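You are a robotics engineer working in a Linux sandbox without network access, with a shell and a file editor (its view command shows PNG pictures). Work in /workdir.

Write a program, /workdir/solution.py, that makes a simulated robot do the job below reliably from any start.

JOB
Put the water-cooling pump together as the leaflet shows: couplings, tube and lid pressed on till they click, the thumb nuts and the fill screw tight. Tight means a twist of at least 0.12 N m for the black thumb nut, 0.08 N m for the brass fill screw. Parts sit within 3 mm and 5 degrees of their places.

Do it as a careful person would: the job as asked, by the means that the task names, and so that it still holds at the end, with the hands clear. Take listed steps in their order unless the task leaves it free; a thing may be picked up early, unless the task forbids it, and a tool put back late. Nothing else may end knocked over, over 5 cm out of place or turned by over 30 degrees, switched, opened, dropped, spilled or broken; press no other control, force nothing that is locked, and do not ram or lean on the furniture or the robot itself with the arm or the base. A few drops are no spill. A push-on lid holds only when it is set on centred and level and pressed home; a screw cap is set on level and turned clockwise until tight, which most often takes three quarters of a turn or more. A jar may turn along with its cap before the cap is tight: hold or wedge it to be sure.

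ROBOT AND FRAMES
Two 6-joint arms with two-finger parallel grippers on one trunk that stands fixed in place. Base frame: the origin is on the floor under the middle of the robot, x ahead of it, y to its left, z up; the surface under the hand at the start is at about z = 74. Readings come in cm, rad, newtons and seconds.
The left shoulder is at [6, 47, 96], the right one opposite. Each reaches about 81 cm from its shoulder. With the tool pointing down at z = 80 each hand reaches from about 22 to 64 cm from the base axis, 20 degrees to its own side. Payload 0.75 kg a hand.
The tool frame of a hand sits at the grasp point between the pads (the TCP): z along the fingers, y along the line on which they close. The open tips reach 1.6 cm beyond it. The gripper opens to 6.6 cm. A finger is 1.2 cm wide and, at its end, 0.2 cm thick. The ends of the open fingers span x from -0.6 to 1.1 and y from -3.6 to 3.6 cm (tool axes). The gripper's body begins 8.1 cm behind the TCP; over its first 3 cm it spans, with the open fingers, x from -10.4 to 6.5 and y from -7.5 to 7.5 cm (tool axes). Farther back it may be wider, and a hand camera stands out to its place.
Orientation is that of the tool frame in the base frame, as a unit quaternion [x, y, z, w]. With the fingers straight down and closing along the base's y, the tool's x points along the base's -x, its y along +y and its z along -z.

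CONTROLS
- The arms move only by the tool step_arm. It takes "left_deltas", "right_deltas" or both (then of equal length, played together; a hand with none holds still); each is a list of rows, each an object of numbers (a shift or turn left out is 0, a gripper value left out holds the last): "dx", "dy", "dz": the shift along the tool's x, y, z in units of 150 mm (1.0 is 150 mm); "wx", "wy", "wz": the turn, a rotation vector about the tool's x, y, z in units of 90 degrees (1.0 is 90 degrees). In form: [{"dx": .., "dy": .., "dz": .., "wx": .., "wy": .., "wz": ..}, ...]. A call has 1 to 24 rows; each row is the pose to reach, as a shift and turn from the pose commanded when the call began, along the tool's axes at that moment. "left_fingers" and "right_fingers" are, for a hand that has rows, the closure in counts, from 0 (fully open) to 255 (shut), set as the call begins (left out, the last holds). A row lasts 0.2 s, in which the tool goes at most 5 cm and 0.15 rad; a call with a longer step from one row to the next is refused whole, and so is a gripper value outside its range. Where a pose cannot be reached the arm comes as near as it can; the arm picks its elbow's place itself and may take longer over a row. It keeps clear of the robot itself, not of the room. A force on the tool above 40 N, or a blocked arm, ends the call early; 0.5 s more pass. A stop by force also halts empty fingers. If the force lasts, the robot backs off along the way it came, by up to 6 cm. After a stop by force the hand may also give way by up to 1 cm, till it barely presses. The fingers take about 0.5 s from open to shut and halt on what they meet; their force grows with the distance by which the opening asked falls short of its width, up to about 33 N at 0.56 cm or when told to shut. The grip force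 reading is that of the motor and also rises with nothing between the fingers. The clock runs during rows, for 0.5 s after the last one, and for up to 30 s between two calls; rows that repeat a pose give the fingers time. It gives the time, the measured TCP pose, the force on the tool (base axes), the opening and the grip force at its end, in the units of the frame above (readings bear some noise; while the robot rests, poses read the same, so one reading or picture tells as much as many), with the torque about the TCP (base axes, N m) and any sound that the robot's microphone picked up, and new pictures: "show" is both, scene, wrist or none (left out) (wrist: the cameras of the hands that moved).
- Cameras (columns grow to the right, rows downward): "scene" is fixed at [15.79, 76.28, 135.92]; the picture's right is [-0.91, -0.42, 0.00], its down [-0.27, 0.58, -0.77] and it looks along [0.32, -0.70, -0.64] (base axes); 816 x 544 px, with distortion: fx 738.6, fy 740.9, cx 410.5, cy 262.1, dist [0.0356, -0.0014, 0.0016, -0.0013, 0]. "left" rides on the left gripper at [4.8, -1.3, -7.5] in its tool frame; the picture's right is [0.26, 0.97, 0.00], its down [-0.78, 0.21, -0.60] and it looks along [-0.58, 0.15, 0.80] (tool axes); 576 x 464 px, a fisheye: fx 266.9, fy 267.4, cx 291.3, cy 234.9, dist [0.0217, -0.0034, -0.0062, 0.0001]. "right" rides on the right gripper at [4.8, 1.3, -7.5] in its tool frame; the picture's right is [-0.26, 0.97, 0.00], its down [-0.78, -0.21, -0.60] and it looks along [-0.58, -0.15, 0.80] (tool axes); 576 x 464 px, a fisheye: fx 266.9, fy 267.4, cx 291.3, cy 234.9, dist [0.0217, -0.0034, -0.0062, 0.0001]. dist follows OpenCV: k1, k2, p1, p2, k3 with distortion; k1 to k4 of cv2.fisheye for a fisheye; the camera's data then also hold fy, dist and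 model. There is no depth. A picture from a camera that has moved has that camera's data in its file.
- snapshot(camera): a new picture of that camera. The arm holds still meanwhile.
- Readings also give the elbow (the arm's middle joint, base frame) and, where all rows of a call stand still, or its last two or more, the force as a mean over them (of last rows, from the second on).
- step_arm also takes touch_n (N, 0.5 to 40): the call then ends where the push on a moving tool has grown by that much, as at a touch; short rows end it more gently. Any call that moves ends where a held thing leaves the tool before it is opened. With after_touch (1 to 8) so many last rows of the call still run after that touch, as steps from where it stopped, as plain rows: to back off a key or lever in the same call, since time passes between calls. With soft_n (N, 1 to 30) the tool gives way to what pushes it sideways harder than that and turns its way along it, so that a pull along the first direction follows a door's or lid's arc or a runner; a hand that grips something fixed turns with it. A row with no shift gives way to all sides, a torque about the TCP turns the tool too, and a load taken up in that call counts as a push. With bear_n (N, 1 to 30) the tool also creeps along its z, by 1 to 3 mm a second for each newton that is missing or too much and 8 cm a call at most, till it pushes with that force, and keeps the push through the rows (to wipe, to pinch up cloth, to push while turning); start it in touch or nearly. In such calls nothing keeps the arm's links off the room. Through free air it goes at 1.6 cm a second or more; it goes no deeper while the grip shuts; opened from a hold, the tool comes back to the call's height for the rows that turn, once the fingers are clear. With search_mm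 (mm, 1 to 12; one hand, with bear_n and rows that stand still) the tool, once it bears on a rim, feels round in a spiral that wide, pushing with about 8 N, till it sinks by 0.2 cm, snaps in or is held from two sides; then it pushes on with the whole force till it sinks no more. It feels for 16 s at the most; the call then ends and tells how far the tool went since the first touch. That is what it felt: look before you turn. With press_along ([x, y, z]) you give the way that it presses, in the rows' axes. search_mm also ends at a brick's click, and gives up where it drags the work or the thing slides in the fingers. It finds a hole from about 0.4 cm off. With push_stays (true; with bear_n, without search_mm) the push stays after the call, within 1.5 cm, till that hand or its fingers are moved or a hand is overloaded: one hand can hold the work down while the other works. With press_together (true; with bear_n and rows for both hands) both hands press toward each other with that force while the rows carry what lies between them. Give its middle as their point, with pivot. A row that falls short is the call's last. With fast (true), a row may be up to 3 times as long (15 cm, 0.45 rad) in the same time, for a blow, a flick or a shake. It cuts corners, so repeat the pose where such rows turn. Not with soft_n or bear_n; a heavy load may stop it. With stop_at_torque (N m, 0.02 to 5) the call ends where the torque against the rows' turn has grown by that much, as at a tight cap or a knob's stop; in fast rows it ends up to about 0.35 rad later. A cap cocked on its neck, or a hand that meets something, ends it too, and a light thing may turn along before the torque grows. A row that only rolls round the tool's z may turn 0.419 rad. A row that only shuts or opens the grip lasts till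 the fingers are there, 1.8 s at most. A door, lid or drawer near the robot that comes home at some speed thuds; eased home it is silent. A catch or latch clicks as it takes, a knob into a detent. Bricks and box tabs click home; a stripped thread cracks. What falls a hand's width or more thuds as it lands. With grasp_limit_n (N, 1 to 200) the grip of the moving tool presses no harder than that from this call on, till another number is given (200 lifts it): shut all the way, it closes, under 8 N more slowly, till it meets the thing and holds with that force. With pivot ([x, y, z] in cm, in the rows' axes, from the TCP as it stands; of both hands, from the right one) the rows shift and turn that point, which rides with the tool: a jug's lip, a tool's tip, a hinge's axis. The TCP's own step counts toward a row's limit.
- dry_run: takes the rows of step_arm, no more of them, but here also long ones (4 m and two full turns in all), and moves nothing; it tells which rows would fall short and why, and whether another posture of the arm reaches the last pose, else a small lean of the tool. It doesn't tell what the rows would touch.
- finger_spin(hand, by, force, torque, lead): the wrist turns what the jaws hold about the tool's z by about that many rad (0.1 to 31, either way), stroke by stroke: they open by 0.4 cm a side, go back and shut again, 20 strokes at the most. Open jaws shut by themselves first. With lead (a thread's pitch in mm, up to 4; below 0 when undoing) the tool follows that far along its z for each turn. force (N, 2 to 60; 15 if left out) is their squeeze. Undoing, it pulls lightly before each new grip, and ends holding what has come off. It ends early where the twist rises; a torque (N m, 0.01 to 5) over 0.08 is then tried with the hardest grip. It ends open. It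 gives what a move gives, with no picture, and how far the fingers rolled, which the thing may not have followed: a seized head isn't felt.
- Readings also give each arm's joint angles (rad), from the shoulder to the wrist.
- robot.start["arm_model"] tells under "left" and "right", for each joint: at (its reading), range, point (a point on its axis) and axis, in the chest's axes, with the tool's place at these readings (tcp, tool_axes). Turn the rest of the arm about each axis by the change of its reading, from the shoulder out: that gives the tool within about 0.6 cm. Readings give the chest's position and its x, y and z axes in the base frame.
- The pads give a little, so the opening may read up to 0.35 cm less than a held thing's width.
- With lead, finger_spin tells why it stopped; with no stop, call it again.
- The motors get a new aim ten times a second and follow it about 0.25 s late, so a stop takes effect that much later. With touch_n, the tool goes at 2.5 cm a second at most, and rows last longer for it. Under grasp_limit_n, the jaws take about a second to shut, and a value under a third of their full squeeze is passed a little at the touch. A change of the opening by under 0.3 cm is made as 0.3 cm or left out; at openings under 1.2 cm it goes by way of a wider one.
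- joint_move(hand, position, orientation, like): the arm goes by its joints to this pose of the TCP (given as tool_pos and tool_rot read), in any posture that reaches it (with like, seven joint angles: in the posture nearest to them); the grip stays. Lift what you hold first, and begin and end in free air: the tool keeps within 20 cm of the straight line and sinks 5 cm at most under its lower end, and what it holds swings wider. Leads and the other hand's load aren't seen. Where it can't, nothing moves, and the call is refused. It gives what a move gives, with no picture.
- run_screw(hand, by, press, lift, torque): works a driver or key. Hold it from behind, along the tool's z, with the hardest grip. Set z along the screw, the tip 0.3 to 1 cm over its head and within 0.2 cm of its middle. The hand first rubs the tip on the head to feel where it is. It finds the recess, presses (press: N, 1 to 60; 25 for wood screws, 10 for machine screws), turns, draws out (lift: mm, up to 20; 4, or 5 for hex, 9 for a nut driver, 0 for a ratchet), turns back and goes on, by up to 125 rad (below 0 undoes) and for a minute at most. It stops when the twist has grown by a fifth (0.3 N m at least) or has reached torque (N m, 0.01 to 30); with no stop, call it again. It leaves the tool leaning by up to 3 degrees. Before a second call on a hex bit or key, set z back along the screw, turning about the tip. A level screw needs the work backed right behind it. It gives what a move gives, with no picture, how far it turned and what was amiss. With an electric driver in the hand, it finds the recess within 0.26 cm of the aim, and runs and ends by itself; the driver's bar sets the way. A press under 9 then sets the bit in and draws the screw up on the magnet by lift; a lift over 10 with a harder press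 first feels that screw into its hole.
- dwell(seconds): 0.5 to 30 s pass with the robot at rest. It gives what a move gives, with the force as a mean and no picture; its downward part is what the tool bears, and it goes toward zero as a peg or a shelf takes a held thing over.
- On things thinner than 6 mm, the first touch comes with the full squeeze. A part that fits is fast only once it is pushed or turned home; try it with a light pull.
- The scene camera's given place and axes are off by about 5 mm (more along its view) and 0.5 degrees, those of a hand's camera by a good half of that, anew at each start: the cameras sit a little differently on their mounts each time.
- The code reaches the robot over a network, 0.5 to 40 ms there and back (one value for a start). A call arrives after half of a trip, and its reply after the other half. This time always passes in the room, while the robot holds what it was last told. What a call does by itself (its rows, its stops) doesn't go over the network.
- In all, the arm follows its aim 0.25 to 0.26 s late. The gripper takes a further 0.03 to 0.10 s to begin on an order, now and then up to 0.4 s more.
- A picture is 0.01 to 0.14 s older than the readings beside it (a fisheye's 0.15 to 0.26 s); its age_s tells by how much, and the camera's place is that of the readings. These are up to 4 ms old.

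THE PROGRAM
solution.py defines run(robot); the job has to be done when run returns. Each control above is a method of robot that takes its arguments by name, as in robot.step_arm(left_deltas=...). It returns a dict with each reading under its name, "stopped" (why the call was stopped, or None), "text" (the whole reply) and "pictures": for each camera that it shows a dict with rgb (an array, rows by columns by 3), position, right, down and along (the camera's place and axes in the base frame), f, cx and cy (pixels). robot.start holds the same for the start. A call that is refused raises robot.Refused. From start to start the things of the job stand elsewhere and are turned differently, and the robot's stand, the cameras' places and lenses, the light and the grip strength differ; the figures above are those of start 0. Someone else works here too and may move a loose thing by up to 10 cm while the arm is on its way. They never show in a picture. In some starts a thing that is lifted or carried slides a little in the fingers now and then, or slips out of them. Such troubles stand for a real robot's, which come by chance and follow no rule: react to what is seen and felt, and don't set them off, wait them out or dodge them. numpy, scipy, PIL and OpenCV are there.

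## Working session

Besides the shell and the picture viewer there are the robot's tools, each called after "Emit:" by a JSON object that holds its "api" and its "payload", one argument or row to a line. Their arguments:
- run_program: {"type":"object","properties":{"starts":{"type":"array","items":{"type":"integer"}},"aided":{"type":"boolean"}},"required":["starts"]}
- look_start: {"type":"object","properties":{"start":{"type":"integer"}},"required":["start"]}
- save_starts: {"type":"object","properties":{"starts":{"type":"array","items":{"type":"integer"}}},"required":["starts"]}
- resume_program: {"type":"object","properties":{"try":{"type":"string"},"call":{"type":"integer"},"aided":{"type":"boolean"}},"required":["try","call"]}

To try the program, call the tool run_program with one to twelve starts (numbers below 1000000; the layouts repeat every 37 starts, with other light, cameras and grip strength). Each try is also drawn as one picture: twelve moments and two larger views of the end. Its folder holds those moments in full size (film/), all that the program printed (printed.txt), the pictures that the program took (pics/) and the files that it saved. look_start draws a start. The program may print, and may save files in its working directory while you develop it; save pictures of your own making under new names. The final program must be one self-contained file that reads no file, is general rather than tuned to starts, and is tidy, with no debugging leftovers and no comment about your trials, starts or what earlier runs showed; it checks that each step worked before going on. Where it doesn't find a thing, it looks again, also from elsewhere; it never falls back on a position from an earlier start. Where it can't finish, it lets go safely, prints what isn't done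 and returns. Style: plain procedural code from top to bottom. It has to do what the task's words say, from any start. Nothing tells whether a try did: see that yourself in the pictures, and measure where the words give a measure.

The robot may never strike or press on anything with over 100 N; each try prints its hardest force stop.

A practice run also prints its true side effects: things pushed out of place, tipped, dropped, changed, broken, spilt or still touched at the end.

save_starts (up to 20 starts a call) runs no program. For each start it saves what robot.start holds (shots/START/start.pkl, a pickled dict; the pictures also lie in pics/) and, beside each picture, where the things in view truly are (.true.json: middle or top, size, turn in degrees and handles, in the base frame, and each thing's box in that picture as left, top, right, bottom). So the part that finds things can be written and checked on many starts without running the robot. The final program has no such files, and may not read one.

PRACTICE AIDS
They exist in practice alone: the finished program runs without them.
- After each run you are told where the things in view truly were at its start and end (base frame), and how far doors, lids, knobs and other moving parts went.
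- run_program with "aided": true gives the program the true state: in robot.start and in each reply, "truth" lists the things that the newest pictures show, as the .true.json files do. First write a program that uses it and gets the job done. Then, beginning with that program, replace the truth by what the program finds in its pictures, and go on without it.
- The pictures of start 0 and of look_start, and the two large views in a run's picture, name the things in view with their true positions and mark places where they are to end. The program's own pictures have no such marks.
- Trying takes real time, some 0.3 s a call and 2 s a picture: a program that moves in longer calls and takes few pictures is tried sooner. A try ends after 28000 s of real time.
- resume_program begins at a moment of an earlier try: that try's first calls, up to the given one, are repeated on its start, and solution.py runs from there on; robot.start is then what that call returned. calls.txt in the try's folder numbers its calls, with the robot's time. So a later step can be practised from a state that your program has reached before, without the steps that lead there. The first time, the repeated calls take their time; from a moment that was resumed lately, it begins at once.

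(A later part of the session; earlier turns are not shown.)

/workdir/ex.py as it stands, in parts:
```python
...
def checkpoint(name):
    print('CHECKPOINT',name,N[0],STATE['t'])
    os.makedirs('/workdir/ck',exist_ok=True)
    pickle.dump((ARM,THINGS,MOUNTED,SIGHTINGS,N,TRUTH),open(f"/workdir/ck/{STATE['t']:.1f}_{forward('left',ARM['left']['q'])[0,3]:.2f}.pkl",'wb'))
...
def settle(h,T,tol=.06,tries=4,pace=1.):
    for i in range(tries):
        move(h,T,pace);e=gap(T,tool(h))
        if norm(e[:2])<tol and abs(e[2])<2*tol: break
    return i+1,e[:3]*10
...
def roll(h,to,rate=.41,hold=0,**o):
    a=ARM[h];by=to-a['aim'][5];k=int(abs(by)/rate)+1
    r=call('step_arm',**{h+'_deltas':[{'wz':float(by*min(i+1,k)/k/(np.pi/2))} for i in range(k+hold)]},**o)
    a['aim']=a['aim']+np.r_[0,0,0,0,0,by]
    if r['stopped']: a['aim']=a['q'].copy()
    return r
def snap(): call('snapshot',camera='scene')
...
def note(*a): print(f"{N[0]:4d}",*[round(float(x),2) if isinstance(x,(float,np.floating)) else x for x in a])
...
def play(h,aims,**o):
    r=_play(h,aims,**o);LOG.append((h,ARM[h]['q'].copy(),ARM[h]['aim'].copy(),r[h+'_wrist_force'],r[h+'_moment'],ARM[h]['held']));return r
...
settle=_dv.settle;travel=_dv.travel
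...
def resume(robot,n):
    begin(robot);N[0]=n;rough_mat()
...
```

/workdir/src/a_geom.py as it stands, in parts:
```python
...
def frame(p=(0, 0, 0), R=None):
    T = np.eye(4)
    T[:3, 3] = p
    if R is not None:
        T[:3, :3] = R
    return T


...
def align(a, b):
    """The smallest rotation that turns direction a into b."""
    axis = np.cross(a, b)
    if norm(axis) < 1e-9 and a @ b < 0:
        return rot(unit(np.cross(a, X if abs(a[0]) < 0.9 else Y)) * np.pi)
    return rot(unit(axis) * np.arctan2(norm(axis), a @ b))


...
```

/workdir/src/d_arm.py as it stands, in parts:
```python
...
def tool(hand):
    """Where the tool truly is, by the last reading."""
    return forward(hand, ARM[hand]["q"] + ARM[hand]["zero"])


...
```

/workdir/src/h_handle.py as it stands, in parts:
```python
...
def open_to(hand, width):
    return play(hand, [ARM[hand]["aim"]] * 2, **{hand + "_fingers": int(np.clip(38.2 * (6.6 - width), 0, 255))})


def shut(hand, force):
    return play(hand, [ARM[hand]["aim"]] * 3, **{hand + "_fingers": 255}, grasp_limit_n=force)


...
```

Emit:
{"api": "resume_program", "payload": {
  "try": "034_start7",
  "call": 471,
  "aided": true
}}

```text
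start 7: the program ran to its end; ended at 804 s after 71 calls; force stops 0; side effects: pump screw is still touched; picture: runs/035_start7/film.png
truly, at the start (base frame, cm): pump body middle [38.3, 10.3, 77.4], turned 89.0 degrees; orange impeller middle [49.9, 17.0, 75.1], turned -111.0 degrees; red seal ring middle [30.0, 24.7, 75.5], turned -101.0 degrees; white pump top middle [46.2, 29.2, 75.6], turned -127.0 degrees; blue strainer middle [37.2, -2.6, 76.8], turned -43.0 degrees; black thumb nut middle [44.6, -4.9, 74.7], turned -29.0 degrees; black thumb nut middle [24.0, -20.9, 74.7], turned -111.0 degrees; black thumb nut middle [28.2, -22.2, 74.7], turned -148.0 degrees; black thumb nut middle [25.1, 5.6, 74.7], turned 46.0 degrees; chrome hose coupling middle [46.4, -10.1, 74.9], turned -79.0 degrees; chrome hose coupling middle [49.8, 9.0, 74.9], turned 176.0 degrees; clear reservoir tube middle [25.2, -12.3, 76.3], turned 167.0 degrees; black reservoir lid middle [28.3, -28.5, 75.0], turned -119.0 degrees; brass fill screw middle [44.5, -17.4, 75.0], turned -13.0 degrees; fitting holder middle [36.6, -18.0, 74.7], turned -90.0 degrees; seal holder middle [30.0, 24.7, 74.9], turned -101.0 degrees
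truly, at the end (base frame, cm): pump body middle [29.4, 7.1, 77.4], turned 89.0 degrees; white pump top middle [29.4, 7.1, 79.6], turned 89.0 degrees; blue strainer middle [29.4, 5.2, 83.0], turned -30.0 degrees; black thumb nut middle [44.6, -4.9, 74.7], turned -29.0 degrees; black thumb nut middle [24.0, -20.9, 74.7], turned -111.0 degrees; black thumb nut middle [28.2, -22.2, 74.7], turned -148.0 degrees; black thumb nut middle [47.5, -29.8, 74.7], turned 60.0 degrees; chrome hose coupling middle [46.4, -10.1, 74.9], turned -79.0 degrees; chrome hose coupling middle [31.0, 10.1, 81.2], turned 30.0 degrees; clear reservoir tube middle [29.4, 5.3, 84.7], turned -50.0 degrees; black reservoir lid middle [29.4, 5.3, 89.5], turned -138.0 degrees; brass fill screw middle [29.4, 5.3, 91.5], turned 138.0 degrees; seal holder middle [30.0, 24.7, 74.9], turned -101.0 degrees; key switch middle [34.7, -46.9, 75.5], turned -90.0 degrees; key switch middle [34.7, -50.5, 75.5], turned -90.0 degrees; key switch middle [38.5, -46.9, 75.5], turned -90.0 degrees
   truth black reservoir lid [-1.9  -0.03] [15.  17.1] tilt 0 size [4.9, 4.9, 2.1] dyaw -225.0 body [29.4, 7.1, 77.4] 89.0
 474 0 [-0.26 -0.23  0.74] [-0.42 -0.22  0.01] [-0.6 -1.6  5.8] [0.15, 0.11, 0.0] 4.76
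 475 4 [-0.17 -0.17  0.25] [-0.24 -0.08  0.03] [ 0.5  0.1 11.6] [0.2, 0.15, -0.03] 4.76
 476 8 [-0.17 -0.17  0.24] [-0.24 -0.08  0.03] [ 0.5  0.2 16.1] [-0.02, 0.2, -0.03] 4.76
 477 12 [-0.18 -0.18  0.21] [-0.33 -0.16  0.04] [ 1.3 -3.9 19.6] [0.15, 0.24, 0.01] 4.76
 478 15 [-0.21 -0.16  0.06] [-0.4  -0.07  0.04] [ 2.8 -4.9 20. ] [0.15, 0.1, 0.03] 4.76
   > 479 step_arm ['heard: snap']
 479 18 [-0.13 -0.12 -0.25] [0.02 0.15 0.05] [-1.9  4.7 17.2] [-0.21, 0.13, 0.0] 4.73
 480 relaxed [-0.12 -0.13 -0.23]
 484 left lid 0.8 153 [-0.13 -0.1   0.14] [ 0.   -0.02  1.  ]
   truth black reservoir lid [-1.9  -0.03] [14.4 16.5] tilt 0 size [4.9, 4.9, 2.1] dyaw -227.0 body [29.4, 7.1, 77.4] 89.0
CHECKPOINT lid 484 706.8
 485 relay screw right [ 44.61 -17.29  76.65] 0 0 [39.  2. 74.]
 490 check screw 0.91 59 [-0.48  0.02  0.03  0.   -0.    0.  ]
 494 took screw 0.11 2.08
 496 grip screw 1.0 50 [-0.03  0.01 -0.02 -0.01 -0.03 -0.  ] 2.08
 498 grip screw 0.99 50 [ 0.    0.01 -0.   -0.01 -0.   -0.  ] 2.08
 501 down screw [0.11 0.02 0.19 0.   0.   0.  ]
 507 check screw 0.89 63 [-0.04 -0.12 -0.01  0.   -0.    0.03]
 508 bring screw left [39.15  1.77 76.64]
 519 check screw 0.92 59 [ 0.2   0.12  0.07 -0.    0.   -0.07]
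 525 took screw 0.12 2.08
 527 grip screw 0.97 50 [ 0.08  0.03 -0.12 -0.   -0.03 -0.  ] 2.08
CHECKPOINT held 527 783.2
 532 grip screw 0.88 52 [ 0.02 -0.01 -0.01  0.    0.01  0.  ] 2.08
 532 pump 0.73 399 [ 0.07 -0.14  0.    0.    0.   -0.  ]
 536 grip screw 0.95 50 [-0.    0.   -0.02  0.   -0.    0.  ] 2.08
 536 pump 0.75 388 [ 0.03  0.01  0.01 -0.   -0.   -0.  ]
 536 lined [ 0.02 -0.    1.01]
   truth brass fill screw [-1.8  -0.03] [16.6 18.6] tilt 2 size [2.2, 2.2, 2.0] dyaw 48.0 body [29.4, 7.1, 77.4] 89.0
CHECKPOINT lined 536 799.1
 538 at [-0.04 -0.04  0.92] [ 2.  -5.1  3.8] -2.9
   truth brass fill screw [-1.8  -0.03] [16.5 18.5] tilt 0 size [2.2, 2.2, 2.0] dyaw 49.0 body [29.4, 7.1, 77.4] 89.0
 540 at [-0.05 -0.05  0.91] [ 0.5 -1.5  6. ] -2.9
   truth brass fill screw [-1.8  -0.03] [16.5 18.5] tilt 0 size [2.2, 2.2, 2.0] dyaw 49.0 body [29.4, 7.1, 77.4] 89.0
 542 at [-0.1  -0.1   0.85] [-1.7  4.1  8.5] -2.9
   truth brass fill screw [-1.8  -0.03] [16.5 18.5] tilt 0 size [2.2, 2.2, 2.0] dyaw 49.0 body [29.4, 7.1, 77.4] 89.0
CHECKPOINT in 542 803.8
```

```bash
cd /workdir; head -4 runs/035_start7/printed.txt | cut -c1-150
cat > solution.py <<'E'
import sys,re; sys.path.insert(0,'/workdir')
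from ex import *
def yaw():
    snap();t=[t for t in TRUTH['now'] if 'screw' in t['name']][0];b=[t for t in TRUTH['now'] if 'body' in t['name']]
    return t['yaw'],t['foot_top_z'],t['tilt'],b and (b[0]['yaw'],b[0]['centre'])
def run(robot):
    resume(robot,542);n='screw';h='left';a=ARM[h]
    z=at(THINGS['body'],SEATS[n])[2]+.76+1.55+1.1
    play(h,[a['q']-SAG]);note(yaw())
    for i in range(8):
        r=roll(h,2.85,.41 if i<2 else .12,stop_at_torque=.1) if i<2 else roll(h,0,.125,stop_at_torque=.1)
        if i>=2 and not r['stopped']: r=roll(h,2.85,.125,stop_at_torque=.1)
        note(i,a['q'][5],r[h+'_moment'],a['force'],a['width'],yaw())
        if r['stopped']: break
        open_to(h,3.2);roll(h,-2.85);z-=.1
        R=tool(h)[:3,:3];R=align(R[:,2],-Z)@R;p=at(THINGS['body'],SEATS[n]);p[2]=z
        note('miss',settle(h,frame(p-.15*R[:,0],R),.1,2));shut(h,200)
    checkpoint('tight')
    for k in range(3):
        play(h,[a['q']-SAG]*2);r=roll(h,a['q'][5]+.3,.03,stop_at_torque=.12+.04*k);note(k,a['q'][5],r[h+'_moment'],a['force'],a['width'],yaw())
E
```

```text
/workdir/ck/693.6_29.15.pkl
 472 at [-0.13 -0.14  0.76] [ 1.7 -3.6  1.1]
   truth black reservoir lid [-1.9  -0.03] [15.  17.1] tilt 0 size [4.9, 4.9, 2.1] dyaw -225.0 body [29.4, 7.1, 77.4] 89.0
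 474 0 [-0.26 -0.23  0.74] [-0.42 -0.22  0.01] [-0.6 -1.6  5.8] [0.15, 0.11, 0.0] 4.76
```

Emit:
{"api": "resume_program", "payload": {
  "try": "035_start7",
  "call": 542,
  "aided": true
}}

```text
start 7: the program ran to its end; ended at 915 s after 48 calls; force stops 0; side effects: pump screw is still touched; picture: runs/036_start7/film.png
truly, at the start (base frame, cm): pump body middle [38.3, 10.3, 77.4], turned 89.0 degrees; orange impeller middle [49.9, 17.0, 75.1], turned -111.0 degrees; red seal ring middle [30.0, 24.7, 75.5], turned -101.0 degrees; white pump top middle [46.2, 29.2, 75.6], turned -127.0 degrees; blue strainer middle [37.2, -2.6, 76.8], turned -43.0 degrees; black thumb nut middle [44.6, -4.9, 74.7], turned -29.0 degrees; black thumb nut middle [24.0, -20.9, 74.7], turned -111.0 degrees; black thumb nut middle [28.2, -22.2, 74.7], turned -148.0 degrees; black thumb nut middle [25.1, 5.6, 74.7], turned 46.0 degrees; chrome hose coupling middle [46.4, -10.1, 74.9], turned -79.0 degrees; chrome hose coupling middle [49.8, 9.0, 74.9], turned 176.0 degrees; clear reservoir tube middle [25.2, -12.3, 76.3], turned 167.0 degrees; black reservoir lid middle [28.3, -28.5, 75.0], turned -119.0 degrees; brass fill screw middle [44.5, -17.4, 75.0], turned -13.0 degrees; fitting holder middle [36.6, -18.0, 74.7], turned -90.0 degrees; seal holder middle [30.0, 24.7, 74.9], turned -101.0 degrees
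truly, at the end (base frame, cm): pump body middle [29.4, 7.1, 77.4], turned 89.0 degrees; white pump top middle [29.4, 7.1, 79.6], turned 88.0 degrees; blue strainer middle [29.3, 5.3, 83.0], turned -31.0 degrees; black thumb nut middle [44.6, -4.9, 74.7], turned -29.0 degrees; black thumb nut middle [24.0, -20.9, 74.7], turned -111.0 degrees; black thumb nut middle [28.2, -22.2, 74.7], turned -148.0 degrees; black thumb nut middle [47.5, -29.8, 74.7], turned 60.0 degrees; chrome hose coupling middle [46.4, -10.1, 74.9], turned -79.0 degrees; chrome hose coupling middle [31.0, 10.1, 81.2], turned 29.0 degrees; clear reservoir tube middle [29.3, 5.3, 84.7], turned -51.0 degrees; black reservoir lid middle [29.3, 5.3, 89.5], turned -139.0 degrees; brass fill screw middle [29.3, 5.3, 90.8], turned -169.0 degrees; seal holder middle [30.0, 24.7, 74.9], turned -101.0 degrees; key switch middle [34.7, -46.9, 75.5], turned -90.0 degrees; key switch middle [34.7, -50.5, 75.5], turned -90.0 degrees; key switch middle [38.5, -46.9, 75.5], turned -90.0 degrees
/workdir/ck/803.8_29.10.pkl
 544 (138.0, [90.5, 92.5], 0, (89.0, [29.4, 7.1, 77.4]))
 546 0 2.84 [-0.06, 0.12, 0.17] [-1.5  0.1  2.1] 2.08 (170.0, [90.4, 92.4], 0, (89.0, [29.4, 7.1, 77.4]))
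 550 miss 0.2
 553 1 2.83 [0.04, 0.11, 0.15] [ 1.6 -3.7  1. ] 2.03 (-156.0, [90.3, 92.4], 1, (89.0, [29.4, 7.1, 77.4]))
 557 miss 0.25
 561 2 2.84 [-0.13, 0.03, 0.16] [-2.   4.8  0.3] 2.0 (-121.0, [90.3, 92.3], 1, (89.0, [29.4, 7.1, 77.4]))
 564 miss 0.07
 568 3 2.84 [0.01, 0.06, 0.14] [-1.  -1.4 -0.4] 2.03 (-87.0, [90.1, 92.1], 0, (89.0, [29.4, 7.1, 77.4]))
 571 miss 0.09
 575 4 2.84 [-0.08, 0.03, 0.17] [-1.7  2.   0.8] 2.03 (-53.0, [89.9, 91.9], 0, (89.0, [29.4, 7.1, 77.4]))
 578 miss 0.03
   > 580 step_arm ['stopped in row 18 (left hand): the torque grew by the amount asked; the commanded pose is now the measured one']
 581 5 -0.79 [0.13, 0.07, -0.19] [ 1.9 -3.4 -0.6] 2.05 (-168.0, [89.9, 91.9], 0, (89.0, [29.4, 7.1, 77.4]))
CHECKPOINT tight 581 905.1
   > 583 step_arm ['stopped in row 5 (left hand): the torque grew by the amount asked; the commanded pose is now the measured one']
 584 0 -0.7 [0.17, 0.01, -0.06] [ 1.8 -3.2  0.4] 2.05 (-169.0, [89.8, 91.8], 0, (89.0, [29.4, 7.1, 77.4]))
   > 586 step_arm ['stopped in row 9 (left hand): the torque grew by the amount asked; the commanded pose is now the measured one']
 587 1 -0.49 [0.11, 0.1, -0.07] [ 1.8 -4.1  1.2] 2.0 (-169.0, [89.8, 91.8], 0, (89.0, [29.4, 7.1, 77.4]))
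   > 589 step_arm ['stopped in row 4 (left hand): the torque grew by the amount asked; the commanded pose is now the measured one']
 590 2 -0.44 [0.06, -0.05, -0.17] [ 2.3 -2.9  0.5] 2.03 (-169.0, [89.8, 91.8], 0, (89.0, [29.4, 7.1, 77.4]))
```

```bash
cd /workdir; ls; wc -l src/*.py *.py
```

```text
E.pkl
__pycache__
an1.py
an10.py
an11.py
an12.py
an13.py
an14.py
an15.py
an16.py
an17.py
an18.py
an19.py
an2.py
an20.py
an21.py
an22.py
an23.py
an24.py
an25.py
an26.py
an27.py
an28.py
an29.py
an3.py
an4.py
an5.py
an6.py
an7.py
an8.py
an9.py
arms.pkl
cal.pkl
cal0.pkl
cal1.pkl
ck
dev.py
dv.py
ex.py
exp1.py
exp2.py
lay.py
pics
pl.py
runs
sh.py
shots
solution.py
src
st.py
start0
trunk.pkl
v
zoom.py
zz.py
    86 src/a_geom.py
    75 src/b_models.py
   323 src/c_vision.py
   137 src/d_arm.py
    90 src/e_move.py
    90 src/f_see.py
   359 src/g_plan.py
   282 src/h_handle.py
    49 src/i_job.py
    10 an1.py
    19 an10.py
    18 an11.py
    17 an12.py
    37 an13.py
    11 an14.py
    14 an15.py
    10 an16.py
     7 an17.py
    16 an18.py
     7 an19.py
    21 an2.py
    15 an20.py
    20 an21.py
     9 an22.py
    40 an23.py
     4 an24.py
    14 an25.py
    18 an26.py
    17 an27.py
    21 an28.py
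    15 an29.py
    11 an3.py
    20 an4.py
    14 an5.py
    50 an6.py
    12 an7.py
    13 an8.py
    40 an9.py
    75 dev.py
    74 dv.py
   212 ex.py
    20 exp1.py
    17 exp2.py
    26 lay.py
    33 pl.py
     5 sh.py
    20 solution.py
    18 st.py
     7 zoom.py
     8 zz.py
  2526 total
```

```bash
cd /workdir; cat src/a_geom.py src/b_models.py
```

```text
import functools
import itertools
import re

import cv2
import numpy as np
from scipy.spatial.transform import Rotation

cv2.setNumThreads(1)

X, Y, Z = np.eye(3)
DEG = np.pi / 180


# ---------------------------------------------------------------- geometry

def norm(v):
    return float(np.linalg.norm(v))


def unit(v):
    return v / (np.linalg.norm(v, axis=-1, keepdims=True) + 1e-12)


def rot(w):
    return cv2.Rodrigues(np.asarray(w, float))[0]


def rotvec(R):
    return Rotation.from_matrix(R).as_rotvec()


def frame(p=(0, 0, 0), R=None):
    T = np.eye(4)
    T[:3, 3] = p
    if R is not None:
        T[:3, :3] = R
    return T


def inv(T):
    return frame(-T[:3, :3].T @ T[:3, 3], T[:3, :3].T)


def at(T, points):
    return np.asarray(points, float) @ T[:3, :3].T + T[:3, 3]


def shifted(T, d):
    return frame(T[:3, 3] + d, T[:3, :3])


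def twisted(T, twist, centre):
    """T turned by twist[3:] about centre, then shifted by twist[:3]."""
    R = rot(twist[3:])
    return frame(centre + twist[:3] + R @ (T[:3, 3] - centre), R @ T[:3, :3])


def gap(A, B):
    """Shift and turn that lead from pose A to pose B."""
    return np.r_[B[:3, 3] - A[:3, 3], rotvec(B[:3, :3] @ A[:3, :3].T)]


def align(a, b):
    """The smallest rotation that turns direction a into b."""
    axis = np.cross(a, b)
    if norm(axis) < 1e-9 and a @ b < 0:
        return rot(unit(np.cross(a, X if abs(a[0]) < 0.9 else Y)) * np.pi)
    return rot(unit(axis) * np.arctan2(norm(axis), a @ b))


def heading(v):
    return float(np.arctan2(v[1], v[0]))


def way(angle):
    return np.array([np.cos(angle), np.sin(angle), 0.0])


def wrap(angle):
    return (angle + np.pi) % (2 * np.pi) - np.pi


def angle_between(a, b):
    return float(np.arctan2(norm(np.cross(a, b)), a @ b))


# ---------------------------------------------------------------- the parts (cm, z up, foot at z = 0)

MAT = np.array([84.0, 128, 102])
# Colour facing up, colour facing sideways, and how much of the brightness is mere reflection.
LOOKS = {
    "black": (50, 48, 54, 20, 27, 24, 0),
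    "hole": (25, 25, 27, 25, 25, 27, 0),
    "pit": (85, 87, 85, 85, 87, 85, 0),
    "white": (192, 192, 192, 128, 140, 132, 0),
    "steel": (165, 165, 168, 84, 128, 102, 0.5),
    "bright": (170, 170, 172, 50, 52, 52, 0),
    "chrome": (150, 150, 152, 100, 126, 110, 1),
    "brass": (165, 132, 55, 80, 88, 30, 0.6),
    "orange": (195, 115, 45, 110, 68, 18, 0),
    "brown": (70, 40, 12, 70, 40, 12, 0),
    "red": (160, 48, 42, 105, 32, 28, 0),
    "blue": (52, 92, 165, 30, 62, 108, 0),
    "mesh": (70, 88, 85, 62, 80, 75, 0),
    "clear": (122, 140, 142, 97, 131, 114, 0.3),
    "pink": (160, 105, 125, 105, 70, 80, 0),
}


def box(length, width, z0, z1, look):
    half = np.array([length / 2, width / 2, 0])
    return {"low": -half + z0 * Z, "high": half + z1 * Z, "look": look}


def drum(diameter, z0, z1, look, xy=(0, 0), bore=0.0):
    return {"r": diameter / 2, "bore": bore / 2, "z": (z0, z1), "xy": np.array(xy, float), "look": look}


def spot(diameter, z, look, xy=(0, 0)):
    return drum(diameter, z, z, look, xy)


STUDS = [(6.1, 1.9), (-6.1, -1.9), (6.1, -1.9), (-6.1, 1.9)]
PORTS = [(3.0, 1.5), (3.0, -1.5)]
WELL = (-1.8, 0.0)
SHAPES = {
    "body": [box(15.92, 8.7, 0.52, 0.53, "steel"), box(14, 5.6, 0.53, 4.05, "black"),
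             drum(4.13, 4.05, 4.48, "bright", WELL, 3.53)] + [drum(0.45, 4.05, 6.9, "chrome", xy) for xy in STUDS],
    "top": [box(14, 5.6, 0, 2.19, "white"), drum(3.77, 2.19, 3.2, "white", WELL), spot(1.67, 3.201, "pit", WELL),
            drum(3.9, 2.39, 2.67, "red", WELL)] + [spot(0.62, 2.191, "hole", xy) for xy in STUDS]
           + [spot(1.08, 2.191, "pit", xy) for xy in PORTS],
    "impeller": [drum(2.79, 0, 1.35, "black"), drum(3.43, 1.35, 2.33, "orange"), spot(1.14, 2.331, "brown")],
    "ring": [drum(4.93, 0, 0.37, "red", bore=4.18)],
    "nut": [drum(1.58, 0, 1.39, "black")],
    "coupling": [drum(0.92, 0, 0.75, "chrome"), drum(1.79, 0.75, 2.07, "chrome"), drum(1.06, 2.07, 3.5, "chrome"),
                 spot(0.73, 3.501, "hole")],
    "strainer": [drum(1.6, 0, 1.28, "blue"), drum(1.55, 1.28, 4.98, "mesh"), drum(1.6, 4.98, 5.55, "blue")],
    "tube": [drum(4.88, 0, 1.21, "black", bore=4.03), drum(4.55, 1.21, 9.0, "clear", bore=4.03)],
    "lid": [drum(3.7, 0, 0.87, "black", bore=1.32), drum(4.89, 0.87, 2.15, "black", bore=1.32)],
    "screw": [drum(1.2, 0, 0.76, "brass"), drum(2.13, 0.76, 2.0, "brass")],
    "seal holder": [box(6.8, 6.8, 0, 0.4, "pink"), box(1.6, 6.8, 0.4, 1.28, "pink"), drum(1.6, 1.28, 1.8, "pink")],
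    "fitting holder": [box(19, 4, 0, 0.36, "pink")] + [
        drum(outer, 0.36, 1.31, "pink", (x, 0), inner)
        for x, outer, inner in ((-7.27, 1.92, 1.05), (-2.42, 1.92, 1.09), (2.43, 2.54, 1.72), (7.27, 2.13, 1.29))],
}

# The finger on the tool's +y side, with y counted from its pad.
FINGER_LINES = [((0.835, 0, 1.6), (-0.13, 0, 1.6), 8, 0.12, 0.85),
                ((-0.13, 0, 1.6), (-2.396, 0.61, -4.8), 16, 0.03, 0.7),
                ((0.835, 0.23, 1.6), (1.828, 2.21, -3.2), 16, 0.03, 0.7)]
FINGER_BODIES = [[(0.835, 0, 1.6), (-0.13, 0, 1.6), (0.835, 0.23, 1.6), (-0.13, 0.23, 1.6), (1.9, 0.5, -3.4),
                  (1.9, 2.25, -3.3), (-2.36, 0.61, -4.8), (-2.36, 2.6, -4.8)],
                 [(x, y, z) for y in (0.6, 2.6) for x, z in ((1.9, -3.4), (2.65, -4.0), (2.85, -4.8), (1, -5))],
                 [(x, y, z) for y in (0.6, 3.0) for x, z in ((2.4, -5.2), (2.4, -7.5), (-2.3, -7.5), (-2.3, -4.8))]]

# Per joint: the sag under gravity, the lag from friction, errors too small to correct (rad), and N cm per rad.
SAG = np.array([0, 7.5, -4.5, 0, 3, 0]) / 1000
FRICTION = np.array([5.5, 12, 8.5, 4, 4, 4.5]) / 1000
SLACK = np.array([0.8, 1.2, 1.8, 2, 2, 4]) / 1000
STIFFNESS = np.array([60, 265, 227, 10, 37, 10]) * 100.0
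```

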